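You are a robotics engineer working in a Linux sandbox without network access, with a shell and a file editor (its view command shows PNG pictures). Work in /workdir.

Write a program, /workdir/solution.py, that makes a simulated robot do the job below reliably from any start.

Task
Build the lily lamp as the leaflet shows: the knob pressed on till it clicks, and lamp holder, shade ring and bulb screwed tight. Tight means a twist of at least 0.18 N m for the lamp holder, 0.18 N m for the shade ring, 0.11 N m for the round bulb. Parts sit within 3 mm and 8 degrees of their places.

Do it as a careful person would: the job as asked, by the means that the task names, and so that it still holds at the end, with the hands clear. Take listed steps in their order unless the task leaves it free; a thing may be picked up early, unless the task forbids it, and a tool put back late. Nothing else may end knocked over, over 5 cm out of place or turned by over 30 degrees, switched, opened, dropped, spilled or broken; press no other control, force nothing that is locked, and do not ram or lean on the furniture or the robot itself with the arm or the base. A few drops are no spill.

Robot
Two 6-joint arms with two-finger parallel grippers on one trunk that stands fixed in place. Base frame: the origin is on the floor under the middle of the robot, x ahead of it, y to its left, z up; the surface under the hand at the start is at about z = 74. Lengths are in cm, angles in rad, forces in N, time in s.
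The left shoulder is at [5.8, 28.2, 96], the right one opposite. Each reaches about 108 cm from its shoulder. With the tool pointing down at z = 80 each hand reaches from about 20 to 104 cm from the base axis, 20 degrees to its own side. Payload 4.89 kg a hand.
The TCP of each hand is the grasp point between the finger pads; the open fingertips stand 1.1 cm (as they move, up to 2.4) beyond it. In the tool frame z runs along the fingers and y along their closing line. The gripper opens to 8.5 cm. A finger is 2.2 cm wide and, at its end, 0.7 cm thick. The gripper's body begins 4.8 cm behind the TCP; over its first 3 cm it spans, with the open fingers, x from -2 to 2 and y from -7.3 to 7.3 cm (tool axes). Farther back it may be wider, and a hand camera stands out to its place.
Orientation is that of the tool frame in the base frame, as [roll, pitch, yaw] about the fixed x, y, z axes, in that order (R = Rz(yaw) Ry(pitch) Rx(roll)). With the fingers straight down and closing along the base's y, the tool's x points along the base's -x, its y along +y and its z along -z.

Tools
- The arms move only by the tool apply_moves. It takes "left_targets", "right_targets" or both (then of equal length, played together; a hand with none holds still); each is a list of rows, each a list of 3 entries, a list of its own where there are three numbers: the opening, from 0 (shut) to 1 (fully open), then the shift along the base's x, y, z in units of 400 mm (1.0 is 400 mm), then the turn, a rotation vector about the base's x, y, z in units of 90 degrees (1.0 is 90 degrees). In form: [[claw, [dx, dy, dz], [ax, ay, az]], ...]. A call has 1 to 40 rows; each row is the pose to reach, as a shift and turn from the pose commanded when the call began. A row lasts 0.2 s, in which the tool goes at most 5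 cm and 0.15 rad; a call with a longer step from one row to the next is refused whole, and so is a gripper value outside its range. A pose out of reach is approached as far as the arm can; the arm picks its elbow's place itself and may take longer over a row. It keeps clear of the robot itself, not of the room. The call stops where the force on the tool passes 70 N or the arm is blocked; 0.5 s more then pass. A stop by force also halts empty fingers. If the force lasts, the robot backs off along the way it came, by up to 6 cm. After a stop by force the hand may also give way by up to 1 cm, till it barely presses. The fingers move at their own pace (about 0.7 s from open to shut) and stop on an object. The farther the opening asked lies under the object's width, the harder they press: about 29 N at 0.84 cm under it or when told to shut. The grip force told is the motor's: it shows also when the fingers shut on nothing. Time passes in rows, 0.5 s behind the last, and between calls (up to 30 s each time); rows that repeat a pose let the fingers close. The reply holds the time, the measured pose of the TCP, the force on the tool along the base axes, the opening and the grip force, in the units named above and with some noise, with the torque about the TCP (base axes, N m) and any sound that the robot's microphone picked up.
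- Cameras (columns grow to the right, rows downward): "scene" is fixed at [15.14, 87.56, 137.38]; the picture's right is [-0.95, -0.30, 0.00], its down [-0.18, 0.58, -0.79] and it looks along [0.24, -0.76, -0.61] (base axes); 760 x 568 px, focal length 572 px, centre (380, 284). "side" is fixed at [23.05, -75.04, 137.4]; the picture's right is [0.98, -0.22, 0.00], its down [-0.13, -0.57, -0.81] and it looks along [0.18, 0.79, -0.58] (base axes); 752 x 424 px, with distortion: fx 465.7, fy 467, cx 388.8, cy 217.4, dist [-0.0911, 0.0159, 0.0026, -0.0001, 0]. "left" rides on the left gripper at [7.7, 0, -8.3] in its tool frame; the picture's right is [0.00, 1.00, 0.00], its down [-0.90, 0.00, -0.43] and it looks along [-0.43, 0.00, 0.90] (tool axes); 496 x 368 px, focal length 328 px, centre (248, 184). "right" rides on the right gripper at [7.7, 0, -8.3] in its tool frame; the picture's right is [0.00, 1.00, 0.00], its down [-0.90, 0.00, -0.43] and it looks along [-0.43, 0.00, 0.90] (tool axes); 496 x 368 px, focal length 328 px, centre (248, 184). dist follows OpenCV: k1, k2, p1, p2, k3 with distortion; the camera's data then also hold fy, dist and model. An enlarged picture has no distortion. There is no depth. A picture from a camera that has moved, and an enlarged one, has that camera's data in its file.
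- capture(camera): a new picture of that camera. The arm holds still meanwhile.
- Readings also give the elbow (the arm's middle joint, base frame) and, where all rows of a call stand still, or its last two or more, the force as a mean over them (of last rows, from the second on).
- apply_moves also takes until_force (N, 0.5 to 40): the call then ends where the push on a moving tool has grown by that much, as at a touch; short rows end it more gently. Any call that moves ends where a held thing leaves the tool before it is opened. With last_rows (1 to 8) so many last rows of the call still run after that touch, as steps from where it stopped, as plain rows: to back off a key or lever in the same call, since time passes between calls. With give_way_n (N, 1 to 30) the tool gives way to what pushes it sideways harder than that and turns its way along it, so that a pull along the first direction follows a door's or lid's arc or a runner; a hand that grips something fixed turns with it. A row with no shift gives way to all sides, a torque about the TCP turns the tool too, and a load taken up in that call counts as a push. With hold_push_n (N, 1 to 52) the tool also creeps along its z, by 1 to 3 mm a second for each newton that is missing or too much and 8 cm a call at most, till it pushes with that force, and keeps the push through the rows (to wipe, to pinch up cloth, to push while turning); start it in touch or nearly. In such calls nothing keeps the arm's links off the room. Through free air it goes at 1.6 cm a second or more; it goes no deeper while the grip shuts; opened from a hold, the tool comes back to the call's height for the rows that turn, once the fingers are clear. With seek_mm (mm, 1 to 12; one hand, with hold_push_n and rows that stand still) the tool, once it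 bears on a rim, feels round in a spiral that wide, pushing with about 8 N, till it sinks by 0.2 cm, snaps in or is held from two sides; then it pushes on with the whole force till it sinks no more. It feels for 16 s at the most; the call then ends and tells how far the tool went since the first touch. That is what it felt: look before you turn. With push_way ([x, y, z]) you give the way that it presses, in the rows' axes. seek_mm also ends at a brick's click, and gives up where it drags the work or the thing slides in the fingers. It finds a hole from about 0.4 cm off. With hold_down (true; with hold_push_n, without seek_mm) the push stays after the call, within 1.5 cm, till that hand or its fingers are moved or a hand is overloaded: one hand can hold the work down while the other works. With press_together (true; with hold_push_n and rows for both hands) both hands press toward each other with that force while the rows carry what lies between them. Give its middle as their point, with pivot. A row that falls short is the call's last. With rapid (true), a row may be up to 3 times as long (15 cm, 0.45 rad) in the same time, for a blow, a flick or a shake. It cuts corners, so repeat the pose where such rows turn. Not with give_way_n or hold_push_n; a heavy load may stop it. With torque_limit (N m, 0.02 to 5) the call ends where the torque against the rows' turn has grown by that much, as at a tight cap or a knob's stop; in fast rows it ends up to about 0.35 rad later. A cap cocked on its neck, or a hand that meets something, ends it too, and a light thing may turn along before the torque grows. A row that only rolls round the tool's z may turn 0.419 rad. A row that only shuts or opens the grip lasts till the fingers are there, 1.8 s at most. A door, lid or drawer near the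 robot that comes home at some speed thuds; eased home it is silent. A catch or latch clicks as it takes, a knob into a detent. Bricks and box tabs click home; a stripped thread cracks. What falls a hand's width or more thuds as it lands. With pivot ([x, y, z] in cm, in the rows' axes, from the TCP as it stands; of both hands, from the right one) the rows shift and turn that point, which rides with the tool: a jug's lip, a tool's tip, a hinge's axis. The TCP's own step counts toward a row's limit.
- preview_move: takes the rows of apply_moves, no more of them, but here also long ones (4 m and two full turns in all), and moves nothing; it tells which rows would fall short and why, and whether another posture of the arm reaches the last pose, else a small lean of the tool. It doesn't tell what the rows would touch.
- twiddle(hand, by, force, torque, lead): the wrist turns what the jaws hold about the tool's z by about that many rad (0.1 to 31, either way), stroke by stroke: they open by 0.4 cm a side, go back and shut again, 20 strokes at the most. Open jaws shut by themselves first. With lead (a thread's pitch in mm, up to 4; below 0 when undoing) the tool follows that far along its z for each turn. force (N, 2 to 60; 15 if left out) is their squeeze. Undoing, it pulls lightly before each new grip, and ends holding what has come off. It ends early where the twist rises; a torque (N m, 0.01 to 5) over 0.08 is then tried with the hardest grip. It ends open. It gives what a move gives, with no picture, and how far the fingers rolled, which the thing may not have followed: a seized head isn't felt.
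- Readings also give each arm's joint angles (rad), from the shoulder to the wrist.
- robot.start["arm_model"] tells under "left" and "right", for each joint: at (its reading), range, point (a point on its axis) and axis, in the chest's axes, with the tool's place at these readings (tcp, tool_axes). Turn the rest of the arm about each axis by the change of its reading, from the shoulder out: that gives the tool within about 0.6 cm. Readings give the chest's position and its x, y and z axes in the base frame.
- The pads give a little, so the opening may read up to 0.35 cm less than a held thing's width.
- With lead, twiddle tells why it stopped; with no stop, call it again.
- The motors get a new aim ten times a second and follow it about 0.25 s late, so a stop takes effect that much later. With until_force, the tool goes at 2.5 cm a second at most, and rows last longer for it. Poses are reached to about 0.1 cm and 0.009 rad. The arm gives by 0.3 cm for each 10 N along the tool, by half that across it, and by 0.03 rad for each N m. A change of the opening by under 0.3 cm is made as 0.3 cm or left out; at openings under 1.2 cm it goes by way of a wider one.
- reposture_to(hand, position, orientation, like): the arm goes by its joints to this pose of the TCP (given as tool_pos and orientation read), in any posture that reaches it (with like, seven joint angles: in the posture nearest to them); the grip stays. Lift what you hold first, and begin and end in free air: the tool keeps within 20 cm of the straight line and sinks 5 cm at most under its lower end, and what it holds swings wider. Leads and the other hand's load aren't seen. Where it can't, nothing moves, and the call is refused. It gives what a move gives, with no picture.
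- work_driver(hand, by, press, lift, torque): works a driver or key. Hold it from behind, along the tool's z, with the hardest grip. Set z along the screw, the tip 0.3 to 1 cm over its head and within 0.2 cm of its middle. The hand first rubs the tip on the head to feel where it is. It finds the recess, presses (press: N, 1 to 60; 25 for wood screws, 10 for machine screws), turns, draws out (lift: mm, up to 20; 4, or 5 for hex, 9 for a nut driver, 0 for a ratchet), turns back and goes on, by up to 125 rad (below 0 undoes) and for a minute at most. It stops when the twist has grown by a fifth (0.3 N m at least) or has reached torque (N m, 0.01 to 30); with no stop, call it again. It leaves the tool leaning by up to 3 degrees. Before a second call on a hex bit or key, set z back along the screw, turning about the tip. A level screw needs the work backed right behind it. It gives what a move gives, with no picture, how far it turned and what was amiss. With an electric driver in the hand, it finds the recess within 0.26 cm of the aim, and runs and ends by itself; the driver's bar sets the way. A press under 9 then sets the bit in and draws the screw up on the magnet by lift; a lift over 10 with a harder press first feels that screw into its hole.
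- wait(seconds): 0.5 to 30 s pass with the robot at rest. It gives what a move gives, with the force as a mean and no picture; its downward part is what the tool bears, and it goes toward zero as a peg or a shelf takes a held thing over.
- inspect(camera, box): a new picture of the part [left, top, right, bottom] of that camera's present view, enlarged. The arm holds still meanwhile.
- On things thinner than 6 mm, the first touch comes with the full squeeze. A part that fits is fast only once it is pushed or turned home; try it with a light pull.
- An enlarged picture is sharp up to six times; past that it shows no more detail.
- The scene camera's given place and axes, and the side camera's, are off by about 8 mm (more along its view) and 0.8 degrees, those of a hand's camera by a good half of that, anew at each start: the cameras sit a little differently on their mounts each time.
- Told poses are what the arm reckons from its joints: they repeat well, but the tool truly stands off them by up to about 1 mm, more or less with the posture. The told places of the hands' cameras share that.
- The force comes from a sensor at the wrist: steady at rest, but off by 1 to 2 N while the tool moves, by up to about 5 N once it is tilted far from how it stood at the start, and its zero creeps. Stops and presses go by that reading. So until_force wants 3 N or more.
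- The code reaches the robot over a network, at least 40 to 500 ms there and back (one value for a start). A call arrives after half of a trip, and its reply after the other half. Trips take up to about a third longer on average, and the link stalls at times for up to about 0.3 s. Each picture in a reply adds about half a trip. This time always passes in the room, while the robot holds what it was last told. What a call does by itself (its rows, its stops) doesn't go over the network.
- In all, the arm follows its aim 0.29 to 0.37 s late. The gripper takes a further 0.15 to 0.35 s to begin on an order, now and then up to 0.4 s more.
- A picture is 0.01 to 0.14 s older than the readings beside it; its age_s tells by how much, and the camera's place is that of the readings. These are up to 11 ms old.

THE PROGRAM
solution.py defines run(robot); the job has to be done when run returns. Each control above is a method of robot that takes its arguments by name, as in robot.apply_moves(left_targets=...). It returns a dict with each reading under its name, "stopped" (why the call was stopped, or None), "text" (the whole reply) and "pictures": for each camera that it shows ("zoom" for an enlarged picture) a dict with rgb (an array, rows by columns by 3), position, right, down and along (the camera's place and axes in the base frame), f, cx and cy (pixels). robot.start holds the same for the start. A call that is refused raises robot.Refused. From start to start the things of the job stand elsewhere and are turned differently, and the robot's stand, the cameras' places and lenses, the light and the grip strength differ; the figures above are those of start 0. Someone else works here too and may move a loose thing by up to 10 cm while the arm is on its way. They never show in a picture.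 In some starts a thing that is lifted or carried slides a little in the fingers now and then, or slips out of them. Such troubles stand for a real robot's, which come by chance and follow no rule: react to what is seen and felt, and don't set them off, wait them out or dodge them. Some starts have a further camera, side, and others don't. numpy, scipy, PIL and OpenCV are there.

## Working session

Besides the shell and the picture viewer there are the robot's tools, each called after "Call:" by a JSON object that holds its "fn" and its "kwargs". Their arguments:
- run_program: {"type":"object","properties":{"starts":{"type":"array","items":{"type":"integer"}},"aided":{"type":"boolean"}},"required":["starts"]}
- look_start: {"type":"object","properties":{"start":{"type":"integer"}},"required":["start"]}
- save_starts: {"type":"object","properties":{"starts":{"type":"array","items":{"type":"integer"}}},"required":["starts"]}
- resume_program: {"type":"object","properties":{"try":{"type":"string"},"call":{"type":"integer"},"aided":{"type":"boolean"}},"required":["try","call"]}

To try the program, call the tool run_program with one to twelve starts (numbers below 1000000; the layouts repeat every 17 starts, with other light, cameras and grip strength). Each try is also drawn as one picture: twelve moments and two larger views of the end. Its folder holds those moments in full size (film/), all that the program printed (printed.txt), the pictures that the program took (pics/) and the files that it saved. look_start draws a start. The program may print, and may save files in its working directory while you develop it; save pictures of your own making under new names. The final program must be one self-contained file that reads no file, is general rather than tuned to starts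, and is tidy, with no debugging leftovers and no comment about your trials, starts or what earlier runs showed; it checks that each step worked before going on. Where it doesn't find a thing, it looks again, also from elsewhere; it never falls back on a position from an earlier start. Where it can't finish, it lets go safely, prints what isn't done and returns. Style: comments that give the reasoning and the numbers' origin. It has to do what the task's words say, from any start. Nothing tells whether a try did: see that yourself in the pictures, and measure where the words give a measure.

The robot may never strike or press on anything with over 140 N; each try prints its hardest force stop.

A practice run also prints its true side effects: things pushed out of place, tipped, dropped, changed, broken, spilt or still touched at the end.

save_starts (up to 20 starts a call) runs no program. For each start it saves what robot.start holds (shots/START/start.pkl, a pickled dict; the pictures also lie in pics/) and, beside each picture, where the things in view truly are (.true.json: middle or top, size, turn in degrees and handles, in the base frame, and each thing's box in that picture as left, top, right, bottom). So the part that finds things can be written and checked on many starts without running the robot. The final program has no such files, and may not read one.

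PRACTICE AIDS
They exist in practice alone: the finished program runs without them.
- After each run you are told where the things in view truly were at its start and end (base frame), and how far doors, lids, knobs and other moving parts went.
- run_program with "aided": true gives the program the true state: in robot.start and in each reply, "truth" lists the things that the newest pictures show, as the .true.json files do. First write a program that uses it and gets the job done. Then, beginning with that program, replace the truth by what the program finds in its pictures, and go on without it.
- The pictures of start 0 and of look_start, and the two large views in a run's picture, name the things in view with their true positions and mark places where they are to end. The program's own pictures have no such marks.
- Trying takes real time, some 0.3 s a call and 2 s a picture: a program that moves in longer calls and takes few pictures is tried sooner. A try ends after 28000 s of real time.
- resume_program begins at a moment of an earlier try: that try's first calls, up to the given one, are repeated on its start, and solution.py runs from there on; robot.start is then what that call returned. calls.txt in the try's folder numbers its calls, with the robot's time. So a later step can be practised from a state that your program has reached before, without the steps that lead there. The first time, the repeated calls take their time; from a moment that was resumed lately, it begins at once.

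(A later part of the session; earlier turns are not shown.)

View /workdir/runs/042_start119/film.png

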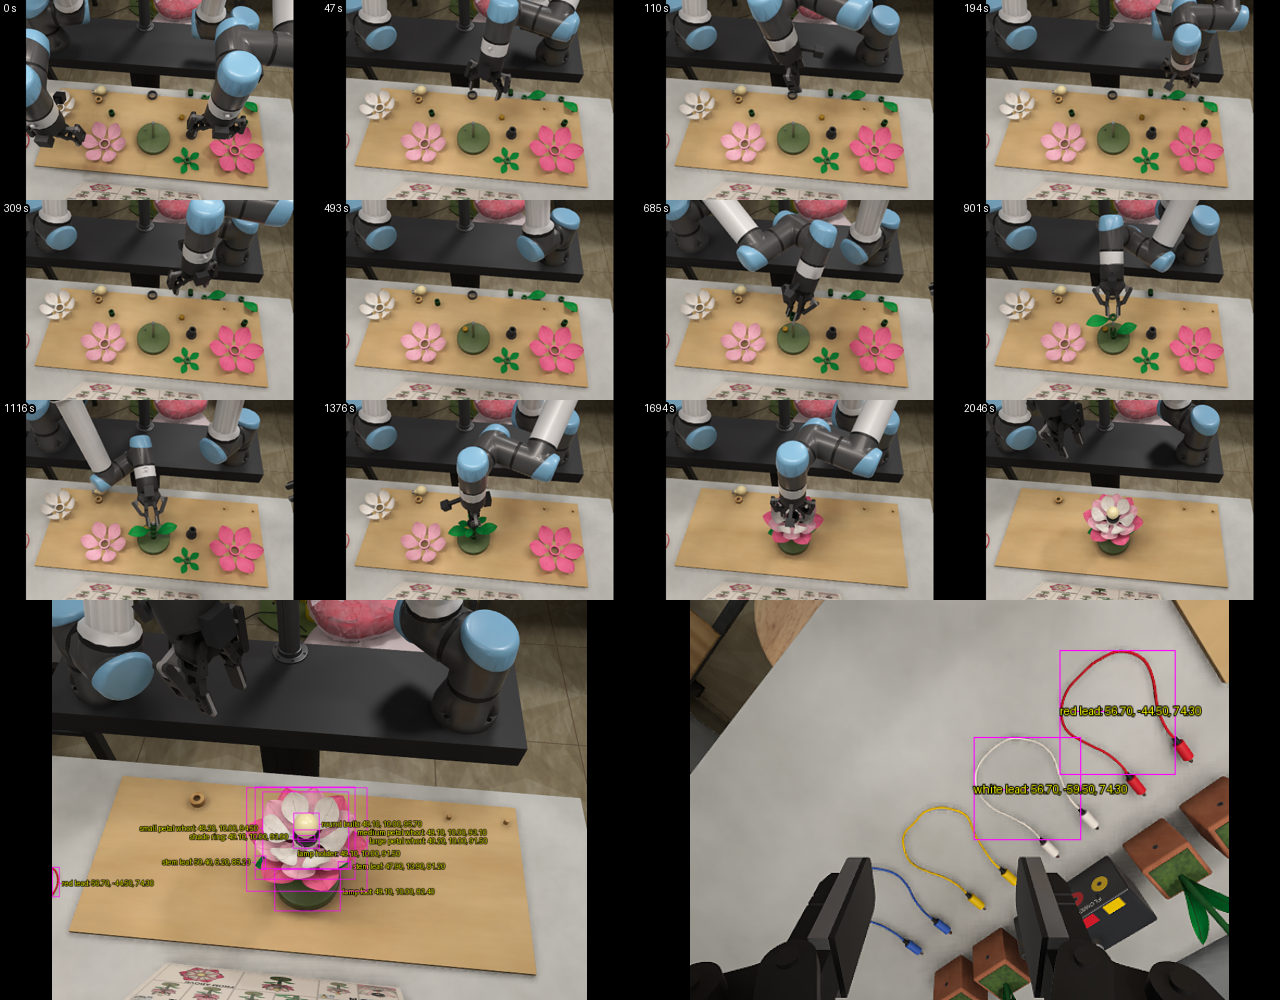

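Call:
{"fn": "run_program", "kwargs": {"starts": [130,131,132,133,134,135,136,137,138,139]}}

```text
start 130: the program ran to its end; ended at 1862 s after 684 calls; force stops 0; side effects: none; picture: runs/043_start130/film.png
truly, at the start (base frame, cm): lamp foot middle [44.2, -0.1, 82.4], turned -3.0 degrees; stem sleeve middle [38.0, 9.6, 76.3], turned 134.0 degrees; stem leaf middle [31.5, 40.1, 76.2], turned 85.0 degrees; stem sleeve middle [40.5, -15.0, 76.3], turned -6.0 degrees; stem leaf middle [32.5, 24.5, 76.2], turned -90.0 degrees; stem sleeve middle [33.1, 5.1, 76.3], turned 162.0 degrees; green star calyx middle [56.5, 13.0, 75.5], turned -90.0 degrees; large petal whorl middle [51.0, 31.5, 76.8], turned -90.0 degrees; medium petal whorl middle [53.0, -18.5, 77.1], turned -90.0 degrees; small petal whorl middle [38.7, -36.4, 77.3], turned -13.0 degrees; lamp holder middle [28.8, -4.3, 77.3], turned 133.0 degrees; shade ring middle [29.0, -12.4, 75.5], turned 51.0 degrees; round bulb middle [51.1, -34.1, 76.5], turned -167.0 degrees; dimmer knob middle [27.4, 8.9, 75.2], turned 162.0 degrees; lily lamp leaflet middle [78.7, -0.5, 87.3], turned -84.0 degrees; lamp work board middle [46.0, 0.0, 75.2], turned -90.0 degrees
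truly, at the end (base frame, cm): lamp foot middle [44.2, -0.1, 82.4], turned -4.0 degrees; stem sleeve middle [44.2, -0.1, 86.5], turned 127.0 degrees; stem leaf middle [48.1, 0.9, 85.2], turned 16.0 degrees; stem sleeve middle [44.2, -0.1, 82.5], turned 5.0 degrees; stem leaf middle [40.3, -1.3, 81.2], turned -164.0 degrees; stem sleeve middle [44.2, -0.1, 78.5], turned 158.0 degrees; green star calyx middle [44.3, -0.6, 88.5], turned -76.0 degrees; large petal whorl middle [44.2, -0.1, 91.5], turned -125.0 degrees; medium petal whorl middle [44.2, -0.1, 93.1], turned -95.0 degrees; small petal whorl middle [44.2, -0.1, 94.5], turned 55.0 degrees; lamp holder middle [44.2, -0.1, 91.5], turned -54.0 degrees; shade ring middle [44.2, -0.1, 93.9], turned -54.0 degrees; round bulb middle [44.2, -0.1, 95.7], turned 118.0 degrees; dimmer knob middle [47.4, -2.9, 77.9], turned -166.0 degrees; red lead middle [56.7, -54.5, 74.3]; white lead middle [56.7, -69.5, 74.3]
Step 7: the fingers didn't get the calyx.
The lamp is built.

start 131: the program ran to its end; ended at 1626 s after 618 calls; force stops 0; side effects: none; picture: runs/043_start131/film.png
truly, at the start (base frame, cm): lamp foot middle [53.6, 11.0, 82.4], turned -90.0 degrees; stem sleeve middle [31.0, 8.2, 75.1], turned -93.0 degrees; stem leaf middle [39.0, 54.4, 75.1], turned -167.0 degrees; stem sleeve middle [52.1, 24.5, 76.3], turned 66.0 degrees; stem leaf middle [33.6, 19.7, 76.2], turned -81.0 degrees; stem sleeve middle [41.3, 14.8, 76.3], turned -71.0 degrees; green star calyx middle [61.0, 24.1, 75.5], turned -90.0 degrees; large petal whorl middle [55.4, 42.5, 76.8], turned -90.0 degrees; medium petal whorl middle [57.7, -7.5, 77.1], turned -90.0 degrees; small petal whorl middle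 [44.4, -32.8, 77.2], turned 22.0 degrees; lamp holder middle [41.5, 22.3, 77.3], turned -103.0 degrees; shade ring middle [41.2, 4.7, 75.5], turned -33.0 degrees; round bulb middle [39.1, -19.5, 76.5], turned 36.0 degrees; dimmer knob middle [42.9, 29.2, 75.7], turned 27.0 degrees; lily lamp leaflet middle [82.1, 12.7, 87.3], turned -98.0 degrees; lamp work board middle [50.6, 11.0, 75.2], turned -90.0 degrees
truly, at the end (base frame, cm): lamp foot middle [53.6, 10.9, 82.4], turned -90.0 degrees; stem sleeve middle [53.6, 10.9, 86.5], turned 90.0 degrees; stem leaf middle [55.0, 7.2, 85.2], turned -70.0 degrees; stem sleeve middle [53.5, 10.9, 78.5], turned 46.0 degrees; stem leaf middle [52.2, 14.7, 81.2], turned 111.0 degrees; stem sleeve middle [53.6, 10.9, 82.5], turned -74.0 degrees; green star calyx middle [53.6, 10.5, 88.5], turned -90.0 degrees; large petal whorl middle [53.6, 11.0, 91.5], turned -152.0 degrees; medium petal whorl middle [53.6, 10.9, 93.1], turned -61.0 degrees; small petal whorl middle [53.6, 11.0, 94.5], turned 88.0 degrees; lamp holder middle [53.6, 10.9, 91.5], turned 46.0 degrees; shade ring middle [53.6, 10.9, 93.9], turned -56.0 degrees; round bulb middle [53.6, 10.9, 95.7], turned -154.0 degrees; dimmer knob middle [51.0, 7.6, 77.9], turned -3.0 degrees; white lead middle [61.7, -59.5, 74.3]; red lead middle [61.7, -44.5, 74.3]
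The lamp is built.

start 132: the program ran to its end; ended at 1973 s after 727 calls; force stops 0; side effects: none; picture: runs/043_start132/film.png
truly, at the start (base frame, cm): lamp foot middle [44.0, 5.0, 82.4], turned -90.0 degrees; stem sleeve middle [25.4, 9.9, 76.3], turned 24.0 degrees; stem leaf middle [29.0, 43.9, 76.2], turned 126.0 degrees; stem sleeve middle [42.4, 22.4, 76.3], turned -153.0 degrees; stem leaf middle [25.3, 25.2, 75.8], turned -3.0 degrees; stem sleeve middle [30.2, 34.6, 76.3], turned -101.0 degrees; green star calyx middle [51.5, 18.0, 75.5], turned -90.0 degrees; large petal whorl middle [46.0, 36.5, 76.8], turned -90.0 degrees; medium petal whorl middle [48.0, -13.5, 77.1], turned -90.0 degrees; small petal whorl middle [44.5, -32.7, 77.3], turned -2.0 degrees; lamp holder middle [31.3, -10.2, 77.3], turned 93.0 degrees; shade ring middle [24.2, -26.7, 75.5], turned 28.0 degrees; round bulb middle [26.9, -3.8, 76.5], turned -16.0 degrees; dimmer knob middle [37.6, -6.0, 75.7], turned 176.0 degrees; lily lamp leaflet middle [69.8, 3.3, 87.3], turned -89.0 degrees; red plug middle [62.6, -45.9, 74.7], turned -90.0 degrees
truly, at the end (base frame, cm): lamp foot middle [44.0, 5.0, 82.4], turned -90.0 degrees; stem sleeve middle [44.0, 5.0, 78.5], turned 21.0 degrees; stem leaf middle [45.5, 1.2, 85.2], turned -70.0 degrees; stem sleeve middle [44.1, 5.0, 82.5], turned -156.0 degrees; stem leaf middle [42.7, 8.8, 81.2], turned 110.0 degrees; stem sleeve middle [44.0, 5.0, 86.5], turned -150.0 degrees; green star calyx middle [44.0, 4.5, 88.5], turned -90.0 degrees; large petal whorl middle [44.0, 5.0, 91.5], turned -150.0 degrees; medium petal whorl middle [44.0, 4.9, 93.1], turned -60.0 degrees; small petal whorl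 middle [44.0, 5.0, 94.5], turned 31.0 degrees; lamp holder middle [44.0, 5.0, 91.5], turned -61.0 degrees; shade ring middle [44.0, 5.0, 93.9], turned 28.0 degrees; round bulb middle [44.0, 5.0, 95.7], turned -81.0 degrees; dimmer knob middle [41.4, 1.6, 77.9], turned 175.0 degrees; white lead middle [51.7, -64.5, 74.3]; red lead middle [51.7, -49.5, 74.3]
Step 5: the fingers didn't get the leaf.
The lamp is built.

start 133: the program ran to its end; ended at 1793 s after 700 calls; force stops 0; side effects: none; picture: runs/043_start133/film.png
truly, at the start (base frame, cm): lamp foot middle [49.0, 10.0, 82.4], turned -90.0 degrees; stem sleeve middle [26.0, 7.0, 75.1], turned 96.0 degrees; stem leaf middle [32.5, 46.5, 76.2], turned -90.0 degrees; stem sleeve middle [28.7, -4.2, 76.3], turned 7.0 degrees; stem leaf middle [31.8, 33.1, 76.2], turned 136.0 degrees; stem sleeve middle [38.5, 46.6, 76.3], turned -106.0 degrees; green star calyx middle [56.5, 23.0, 75.5], turned -90.0 degrees; large petal whorl middle [51.0, 41.5, 76.8], turned -90.0 degrees; medium petal whorl middle [53.0, -8.5, 77.1], turned -90.0 degrees; small petal whorl middle [35.7, -26.0, 77.3], turned -171.0 degrees; lamp holder middle [28.8, 18.2, 77.3], turned 104.0 degrees; shade ring middle [27.5, -12.6, 75.2], turned 159.0 degrees; round bulb middle [51.8, -27.0, 76.5], turned -147.0 degrees; dimmer knob middle [37.4, 5.9, 75.7], turned 89.0 degrees; lily lamp leaflet middle [75.5, 4.0, 87.3], turned -93.0 degrees; red plug middle [67.6, -40.9, 74.7], turned -90.0 degrees
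truly, at the end (base frame, cm): lamp foot middle [49.0, 10.1, 82.4], turned -91.0 degrees; stem sleeve middle [49.0, 10.1, 86.5], turned -167.0 degrees; stem leaf middle [50.3, 6.2, 85.2], turned -72.0 degrees; stem sleeve middle [49.0, 10.1, 78.5], turned 5.0 degrees; stem leaf middle [47.7, 13.9, 81.2], turned 108.0 degrees; stem sleeve middle [49.0, 10.1, 82.5], turned -139.0 degrees; green star calyx middle [49.0, 9.6, 88.5], turned -92.0 degrees; large petal whorl middle [49.0, 10.1, 91.5], turned -154.0 degrees; medium petal whorl middle [48.9, 10.0, 93.1], turned -64.0 degrees; small petal whorl middle [49.0, 10.0, 94.5], turned -155.0 degrees; lamp holder middle [49.0, 10.1, 91.5], turned -142.0 degrees; shade ring middle [49.0, 10.1, 93.9], turned -70.0 degrees; round bulb middle [49.0, 10.1, 95.7], turned 95.0 degrees; dimmer knob middle [46.4, 6.7, 77.9], turned 86.0 degrees; white lead middle [56.7, -59.5, 74.3]; red lead middle [56.7, -44.5, 74.3]
Step 9: the large whorl isn't where it was.
The lamp is built.

start 134: the program ran to its end; ended at 1628 s after 646 calls; force stops 0; side effects: none; picture: runs/043_start134/film.png
truly, at the start (base frame, cm): lamp foot middle [44.0, 10.0, 82.4], turned -90.0 degrees; stem sleeve middle [33.6, 19.8, 76.3], turned -162.0 degrees; stem leaf middle [27.2, 49.8, 76.2], turned 45.0 degrees; stem sleeve middle [24.0, 7.3, 76.3], turned 154.0 degrees; stem leaf middle [28.2, 33.2, 76.2], turned 127.0 degrees; stem sleeve middle [30.7, 8.3, 76.3], turned 11.0 degrees; green star calyx middle [51.5, 23.0, 75.5], turned -90.0 degrees; large petal whorl middle [46.0, 41.5, 76.8], turned -90.0 degrees; medium petal whorl middle [48.0, -8.5, 77.1], turned -90.0 degrees; small petal whorl middle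 [44.1, -26.9, 77.3], turned -172.0 degrees; lamp holder middle [25.9, 13.2, 77.3], turned 171.0 degrees; shade ring middle [22.6, -17.6, 75.2], turned 76.0 degrees; round bulb middle [28.9, -23.9, 76.5], turned -120.0 degrees; dimmer knob middle [35.7, -5.1, 75.7], turned -14.0 degrees; lily lamp leaflet middle [72.2, 8.0, 87.3], turned -99.0 degrees; red plug middle [62.6, -40.9, 74.7], turned -90.0 degrees
truly, at the end (base frame, cm): lamp foot middle [44.0, 10.0, 82.4], turned -91.0 degrees; stem sleeve middle [44.1, 10.0, 78.5], turned -179.0 degrees; stem leaf middle [45.4, 6.2, 85.2], turned -71.0 degrees; stem sleeve middle [44.0, 10.1, 86.5], turned 134.0 degrees; stem leaf middle [42.8, 13.9, 81.2], turned 108.0 degrees; stem sleeve middle [44.0, 10.1, 82.5], turned 23.0 degrees; green star calyx middle [44.0, 9.5, 88.5], turned -92.0 degrees; large petal whorl middle [44.1, 10.0, 91.5], turned -152.0 degrees; medium petal whorl middle [44.0, 10.0, 93.1], turned -62.0 degrees; small petal whorl middle [44.1, 10.0, 94.5], turned -152.0 degrees; lamp holder middle [44.0, 10.0, 91.5], turned 18.0 degrees; shade ring middle [44.0, 10.0, 93.9], turned 65.0 degrees; round bulb middle [44.0, 10.0, 95.7], turned 66.0 degrees; dimmer knob middle [41.4, 6.7, 77.9], turned -15.0 degrees; white lead middle [51.7, -59.5, 74.3]; red lead middle [51.7, -44.5, 74.3]
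The lamp is built.

start 135: the program ran to its end; ended at 1827 s after 628 calls; force stops 0; side effects: none; picture: runs/043_start135/film.png
truly, at the start (base frame, cm): lamp foot middle [48.8, 4.9, 82.4], turned -90.0 degrees; stem sleeve middle [46.9, 23.3, 76.3], turned 63.0 degrees; stem leaf middle [30.5, 37.5, 76.2], turned -70.0 degrees; stem sleeve middle [40.4, 16.2, 76.3], turned 17.0 degrees; stem leaf middle [29.2, 26.1, 76.2], turned -166.0 degrees; stem sleeve middle [39.4, -4.7, 76.3], turned 29.0 degrees; green star calyx middle [56.2, 17.9, 75.5], turned -90.0 degrees; large petal whorl middle [50.6, 36.4, 76.8], turned -90.0 degrees; medium petal whorl middle [52.8, -13.6, 77.1], turned -90.0 degrees; small petal whorl middle [50.0, -34.2, 77.3], turned -81.0 degrees; lamp holder middle [33.8, -3.3, 77.3], turned 169.0 degrees; shade ring middle [31.5, -28.8, 75.5], turned 43.0 degrees; round bulb middle [27.5, 10.4, 76.1], turned -158.0 degrees; dimmer knob middle [36.7, 3.8, 75.7], turned 144.0 degrees; lily lamp leaflet middle [75.6, -0.2, 87.3], turned -93.0 degrees; lamp work board middle [45.8, 4.9, 75.2], turned -90.0 degrees
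truly, at the end (base frame, cm): lamp foot middle [48.8, 4.9, 82.4], turned -91.0 degrees; stem sleeve middle [48.8, 4.8, 86.5], turned 45.0 degrees; stem leaf middle [50.1, 1.0, 85.2], turned -71.0 degrees; stem sleeve middle [48.9, 4.8, 78.5], turned -3.0 degrees; stem leaf middle [47.5, 8.7, 81.2], turned 109.0 degrees; stem sleeve middle [48.8, 4.8, 82.5], turned 29.0 degrees; green star calyx middle [48.8, 4.3, 88.5], turned -92.0 degrees; large petal whorl middle [48.9, 4.8, 91.5], turned -154.0 degrees; medium petal whorl middle [48.9, 4.8, 93.1], turned -64.0 degrees; small petal whorl middle [48.9, 4.8, 94.5], turned -34.0 degrees; lamp holder middle [48.8, 4.9, 91.5], turned 9.0 degrees; shade ring middle [48.8, 4.9, 93.9], turned 160.0 degrees; round bulb middle [48.8, 4.9, 95.7], turned 14.0 degrees; dimmer knob middle [46.1, 1.5, 77.9], turned 141.0 degrees; white lead middle [56.7, -64.5, 74.3]; red lead middle [56.7, -49.5, 74.3]
The lamp is built.

start 136: the program ran to its end; ended at 1881 s after 717 calls; force stops 0; side effects: none; picture: runs/043_start136/film.png
truly, at the start (base frame, cm): lamp foot middle [49.0, 10.0, 82.4], turned -90.0 degrees; stem sleeve middle [39.7, -8.2, 76.3], turned 4.0 degrees; stem leaf middle [29.8, 48.4, 75.8], turned 34.0 degrees; stem sleeve middle [25.6, 24.0, 75.1], turned -88.0 degrees; stem leaf middle [26.6, 34.1, 75.3], turned 100.0 degrees; stem sleeve middle [39.1, 46.0, 76.3], turned 179.0 degrees; green star calyx middle [56.5, 23.0, 75.5], turned -90.0 degrees; large petal whorl middle [51.0, 41.5, 76.8], turned -90.0 degrees; medium petal whorl middle [53.0, -8.5, 77.1], turned -90.0 degrees; small petal whorl middle [39.0, -30.3, 77.3], turned -69.0 degrees; lamp holder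 middle [45.7, 24.8, 77.3], turned -119.0 degrees; shade ring middle [28.8, 7.5, 75.5], turned 46.0 degrees; round bulb middle [29.5, -15.6, 76.5], turned -137.0 degrees; dimmer knob middle [38.6, 20.7, 75.7], turned 51.0 degrees; lamp work board middle [46.0, 10.0, 75.2], turned -90.0 degrees; lily lamp leaflet middle [77.3, 7.3, 87.3], turned -91.0 degrees
truly, at the end (base frame, cm): lamp foot middle [49.0, 10.0, 82.4], turned -91.0 degrees; stem sleeve middle [49.0, 10.0, 78.5], turned 3.0 degrees; stem leaf middle [47.6, 13.8, 81.2], turned 109.0 degrees; stem sleeve middle [48.9, 10.0, 86.5], turned 116.0 degrees; stem leaf middle [50.4, 6.2, 85.2], turned -70.0 degrees; stem sleeve middle [49.0, 10.0, 82.5], turned 148.0 degrees; green star calyx middle [48.9, 9.5, 88.5], turned -91.0 degrees; large petal whorl middle [49.0, 10.0, 91.5], turned -152.0 degrees; medium petal whorl middle [49.0, 10.0, 93.1], turned -63.0 degrees; small petal whorl middle [49.1, 9.9, 94.5], turned -33.0 degrees; lamp holder middle [49.0, 10.0, 91.5], turned 89.0 degrees; shade ring middle [49.0, 10.0, 93.9], turned -26.0 degrees; round bulb middle [49.0, 10.0, 95.7], turned 145.0 degrees; dimmer knob middle [46.3, 6.6, 77.9], turned 30.0 degrees; white lead middle [56.7, -59.5, 74.3]; red lead middle [56.7, -44.5, 74.3]
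Step 5: the leaf doesn't sit right.
The lamp is built.

start 137: the program ran to its end; ended at 1671 s after 623 calls; force stops 0; side effects: none; picture: runs/043_start137/film.png
truly, at the start (base frame, cm): lamp foot middle [74.0, 5.0, 82.4], turned -90.0 degrees; stem sleeve middle [63.8, 31.9, 76.3], turned 55.0 degrees; stem leaf middle [58.1, 49.7, 74.8], turned 6.0 degrees; stem sleeve middle [50.6, 33.7, 75.1], turned 87.0 degrees; stem leaf middle [57.2, 25.4, 76.2], turned 167.0 degrees; stem sleeve middle [54.5, 14.5, 76.3], turned 77.0 degrees; green star calyx middle [81.5, 18.0, 75.5], turned -90.0 degrees; large petal whorl middle [76.0, 36.5, 76.8], turned -90.0 degrees; medium petal whorl middle [77.1, -12.2, 77.1], turned 87.0 degrees; small petal whorl middle [60.1, -33.2, 77.3], turned -77.0 degrees; lamp holder middle [62.6, 9.8, 77.3], turned -178.0 degrees; shade ring middle [59.9, 16.9, 75.5], turned 167.0 degrees; round bulb middle [63.5, -24.6, 76.5], turned 10.0 degrees; dimmer knob middle [56.3, 6.1, 75.7], turned 14.0 degrees; lamp work board middle [71.0, 5.0, 75.2], turned -90.0 degrees
truly, at the end (base frame, cm): lamp foot middle [74.0, 5.1, 82.4], turned -93.0 degrees; stem sleeve middle [74.0, 5.0, 82.5], turned 19.0 degrees; stem leaf middle [75.0, 1.1, 85.2], turned -76.0 degrees; stem sleeve middle [74.0, 5.0, 86.5], turned 13.0 degrees; stem leaf middle [72.8, 8.9, 81.2], turned 107.0 degrees; stem sleeve middle [74.0, 5.0, 78.5], turned 69.0 degrees; green star calyx middle [74.0, 4.6, 88.5], turned -93.0 degrees; large petal whorl middle [74.0, 5.0, 91.5], turned -92.0 degrees; medium petal whorl middle [74.0, 5.0, 93.1], turned 58.0 degrees; small petal whorl middle [74.1, 5.0, 94.5], turned -31.0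 degrees; lamp holder middle [74.0, 5.1, 91.5], turned -125.0 degrees; shade ring middle [74.0, 5.1, 93.9], turned -155.0 degrees; round bulb middle [74.0, 5.1, 95.7], turned 153.0 degrees; dimmer knob middle [71.2, 1.8, 77.9], turned 12.0 degrees
The lamp is built.

start 138: the program ran to its end; ended at 1719 s after 655 calls; force stops 0; side effects: none; picture: runs/043_start138/film.png
truly, at the start (base frame, cm): lamp foot middle [44.0, 5.0, 82.4], turned -90.0 degrees; stem sleeve middle [23.7, 3.6, 76.3], turned -156.0 degrees; stem leaf middle [24.7, 48.2, 76.2], turned 89.0 degrees; stem sleeve middle [32.5, 25.4, 76.3], turned 71.0 degrees; stem leaf middle [31.2, 33.9, 76.2], turned -77.0 degrees; stem sleeve middle [20.8, 25.5, 75.1], turned -89.0 degrees; green star calyx middle [51.5, 18.0, 75.5], turned -90.0 degrees; large petal whorl middle [46.0, 36.5, 76.8], turned -90.0 degrees; medium petal whorl middle [46.2, -12.4, 77.1], turned -90.0 degrees; small petal whorl middle [36.1, -34.9, 77.3], turned -112.0 degrees; lamp holder middle [32.8, 13.1, 77.3], turned -106.0 degrees; shade ring middle [33.4, 3.2, 75.5], turned 125.0 degrees; round bulb middle [33.8, -7.5, 76.5], turned -24.0 degrees; dimmer knob middle [33.7, -16.0, 75.7], turned -25.0 degrees; lily lamp leaflet middle [71.1, 1.0, 87.3], turned -92.0 degrees; lamp work board middle [41.0, 5.0, 75.2], turned -90.0 degrees
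truly, at the end (base frame, cm): lamp foot middle [44.1, 4.9, 82.4], turned -90.0 degrees; stem sleeve middle [44.1, 4.9, 82.5], turned -144.0 degrees; stem leaf middle [45.4, 1.1, 85.2], turned -70.0 degrees; stem sleeve middle [44.1, 4.9, 78.5], turned 38.0 degrees; stem leaf middle [42.8, 8.7, 81.2], turned 110.0 degrees; stem sleeve middle [44.1, 4.9, 86.5], turned 104.0 degrees; green star calyx middle [44.1, 4.4, 88.5], turned -91.0 degrees; large petal whorl middle [44.1, 4.9, 91.5], turned -152.0 degrees; medium petal whorl middle [44.1, 4.9, 93.1], turned -62.0 degrees; small petal whorl middle [44.2, 4.9, 94.5], turned -92.0 degrees; lamp holder middle [44.1, 4.9, 91.5], turned 0.0 degrees; shade ring middle [44.1, 4.9, 93.9], turned -75.0 degrees; round bulb middle [44.1, 4.9, 95.7], turned -91.0 degrees; dimmer knob middle [41.5, 1.5, 77.9], turned -87.0 degrees; white lead middle [51.7, -64.5, 74.3]; red lead middle [51.7, -49.5, 74.3]
The lamp is built.

start 139: the program ran to its end; ended at 1482 s after 580 calls; force stops 0; side effects: none; picture: runs/043_start139/film.png
truly, at the start (base frame, cm): lamp foot middle [49.0, 10.0, 82.4], turned -90.0 degrees; stem sleeve middle [32.7, 14.6, 76.3], turned 13.0 degrees; stem leaf middle [33.9, 48.6, 76.2], turned -97.0 degrees; stem sleeve middle [39.6, 17.5, 76.3], turned 164.0 degrees; stem leaf middle [32.5, 34.5, 76.2], turned -90.0 degrees; stem sleeve middle [32.5, -6.8, 76.3], turned 171.0 degrees; green star calyx middle [56.5, 23.0, 75.5], turned -90.0 degrees; large petal whorl middle [51.0, 41.5, 76.8], turned -90.0 degrees; medium petal whorl middle [53.0, -8.5, 77.1], turned -90.0 degrees; small petal whorl middle [46.6, -28.1, 77.3], turned 50.0 degrees; lamp holder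 middle [36.2, -0.5, 77.3], turned 117.0 degrees; shade ring middle [27.3, 6.1, 75.2], turned 48.0 degrees; round bulb middle [28.4, -25.6, 76.2], turned -166.0 degrees; dimmer knob middle [27.3, 30.9, 74.8], turned -30.0 degrees; lily lamp leaflet middle [78.0, 14.4, 87.3], turned -99.0 degrees; lamp work board middle [46.0, 10.0, 75.2], turned -90.0 degrees
truly, at the end (base frame, cm): lamp foot middle [49.0, 10.0, 82.4], turned -90.0 degrees; stem sleeve middle [49.0, 10.0, 86.5], turned 12.0 degrees; stem leaf middle [50.4, 6.2, 85.2], turned -70.0 degrees; stem sleeve middle [49.0, 10.0, 78.5], turned 159.0 degrees; stem leaf middle [47.7, 13.8, 81.2], turned 110.0 degrees; stem sleeve middle [49.1, 10.0, 82.5], turned 168.0 degrees; green star calyx middle [49.0, 9.5, 88.5], turned -91.0 degrees; large petal whorl middle [49.0, 10.1, 91.5], turned -151.0 degrees; medium petal whorl middle [49.0, 10.0, 93.1], turned -61.0 degrees; small petal whorl middle [49.1, 10.1, 94.5], turned 89.0 degrees; lamp holder middle [49.0, 10.0, 91.5], turned -127.0 degrees; shade ring middle [49.0, 10.0, 93.9], turned -120.0 degrees; round bulb middle [49.0, 10.0, 95.7], turned 10.0 degrees; dimmer knob middle [46.4, 6.6, 77.9], turned -106.0 degrees; white lead middle [56.7, -59.5, 74.3]; red lead middle [56.7, -44.5, 74.3]
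The lamp is built.
```

```bash
cd /workdir && ls runs/043_start136 | head; head -c 1500 runs/043_start136/calls.txt; echo; ls runs/043_start136/pics | wc -l; for s in 042_start1{18..29} 043_start13{0..9}; do echo "== $s: $(cat runs/$s/printed.txt | tr '\n' '|')"; done
```

```text
calls.txt
film
film.png
pics
printed.txt
solution.py
1 1.6 s apply_moves
2 5.2 s apply_moves
3 5.3 s capture
4 6.8 s apply_moves
5 10.4 s apply_moves
6 10.5 s capture
7 17.6 s apply_moves
8 25.0 s apply_moves
9 25.1 s inspect
10 29.6 s apply_moves
11 29.7 s inspect
12 34.1 s apply_moves
13 34.2 s inspect
14 38.7 s apply_moves
15 38.8 s inspect
16 44.5 s apply_moves
17 44.6 s inspect
18 47.7 s apply_moves
19 47.8 s inspect
20 53.5 s apply_moves
21 61.3 s apply_moves
22 61.4 s inspect
23 65.8 s apply_moves
24 66.0 s inspect
25 70.4 s apply_moves
26 70.5 s inspect
27 75.0 s apply_moves
28 75.1 s inspect
29 80.8 s apply_moves
30 80.9 s inspect
31 84.0 s apply_moves
32 84.1 s inspect
33 91.6 s apply_moves
34 97.0 s apply_moves
35 97.1 s capture
36 100.0 s apply_moves
37 100.1 s capture
38 103.0 s apply_moves
39 103.0 s capture
40 108.5 s apply_moves
41 114.6 s apply_moves
42 114.7 s capture
43 117.5 s apply_moves
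44 117.6 s capture
45 120.5 s apply_moves
46 120.6 s capture
47 127.0 s apply_moves
48 131.3 s apply_moves
49 131.4 s inspect
50 134.9 s apply_moves
51 135.0 s inspect
52 147.6 s apply_moves
53 147.7 s inspect
54 153.0 s apply_moves
55 153.1 s inspect
56 159.7 s apply_moves
57 159.8 s inspect
58 163.7 s apply_moves
59 163.8 s inspect
60 168.3 s apply_moves
61 168.4 s inspect
62 171.1 s apply_moves
63 171.2 s inspect
64 175.2 s apply_moves
65 175.3 s inspect
66 180.6 s apply_moves
67 180.7 s inspect
68 188.4 s apply_moves
69 188.5 s inspect
70 191.2 s apply_moves
71 191.2 s inspect
72 195.0 s apply_moves
73 195.1 s inspect
7
392
== 042_start118: The lamp is built.|
== 042_start119: Step 2: the fingers didn't get the sleeve.|The lamp is built.|
== 042_start120: The lamp is built.|
== 042_start121: The lamp is built.|
== 042_start122: The lamp is built.|
== 042_start123: The lamp is built.|
== 042_start124: The lamp is built.|
== 042_start125: The lamp is built.|
== 042_start126: The lamp is built.|
== 042_start127: The lamp is built.|
== 042_start128: The lamp is built.|
== 042_start129: Step 13: the fingers didn't get the bulb.|The lamp is built.|
== 043_start130: Step 7: the fingers didn't get the calyx.|The lamp is built.|
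== 043_start131: The lamp is built.|
== 043_start132: Step 5: the fingers didn't get the leaf.|The lamp is built.|
== 043_start133: Step 9: the large whorl isn't where it was.|The lamp is built.|
== 043_start134: The lamp is built.|
== 043_start135: The lamp is built.|
== 043_start136: Step 5: the leaf doesn't sit right.|The lamp is built.|
== 043_start137: The lamp is built.|
== 043_start138: The lamp is built.|
== 043_start139: The lamp is built.|
```

```bash
cd /workdir && grep -n "doesn't sit right\|didn't get\|isn't where it was\|slipped\|print(" solution.py
```

```text
525:            raise Setback(f"the {self.side} arm didn't get through: {stopped}")
1681:            raise Setback("the lamp isn't where it was")
1849:            raise Setback(f"the {thing.kind.name} isn't where it was")
1862:                raise Setback(f"the fingers didn't get the {thing.kind.name}")
1976:            raise Setback(f"the {name} isn't where it was put down")
2169:            raise Setback(f"the {kind.name} doesn't sit right")
2209:                print(f"Step {len(bench.mounted) + 1}: {setback}.")
2214:            print(f"While clearing the hands: {setback}.")
2215:        print("Not done: " + ", ".join(left) + "." if left else "The lamp is built.")
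```

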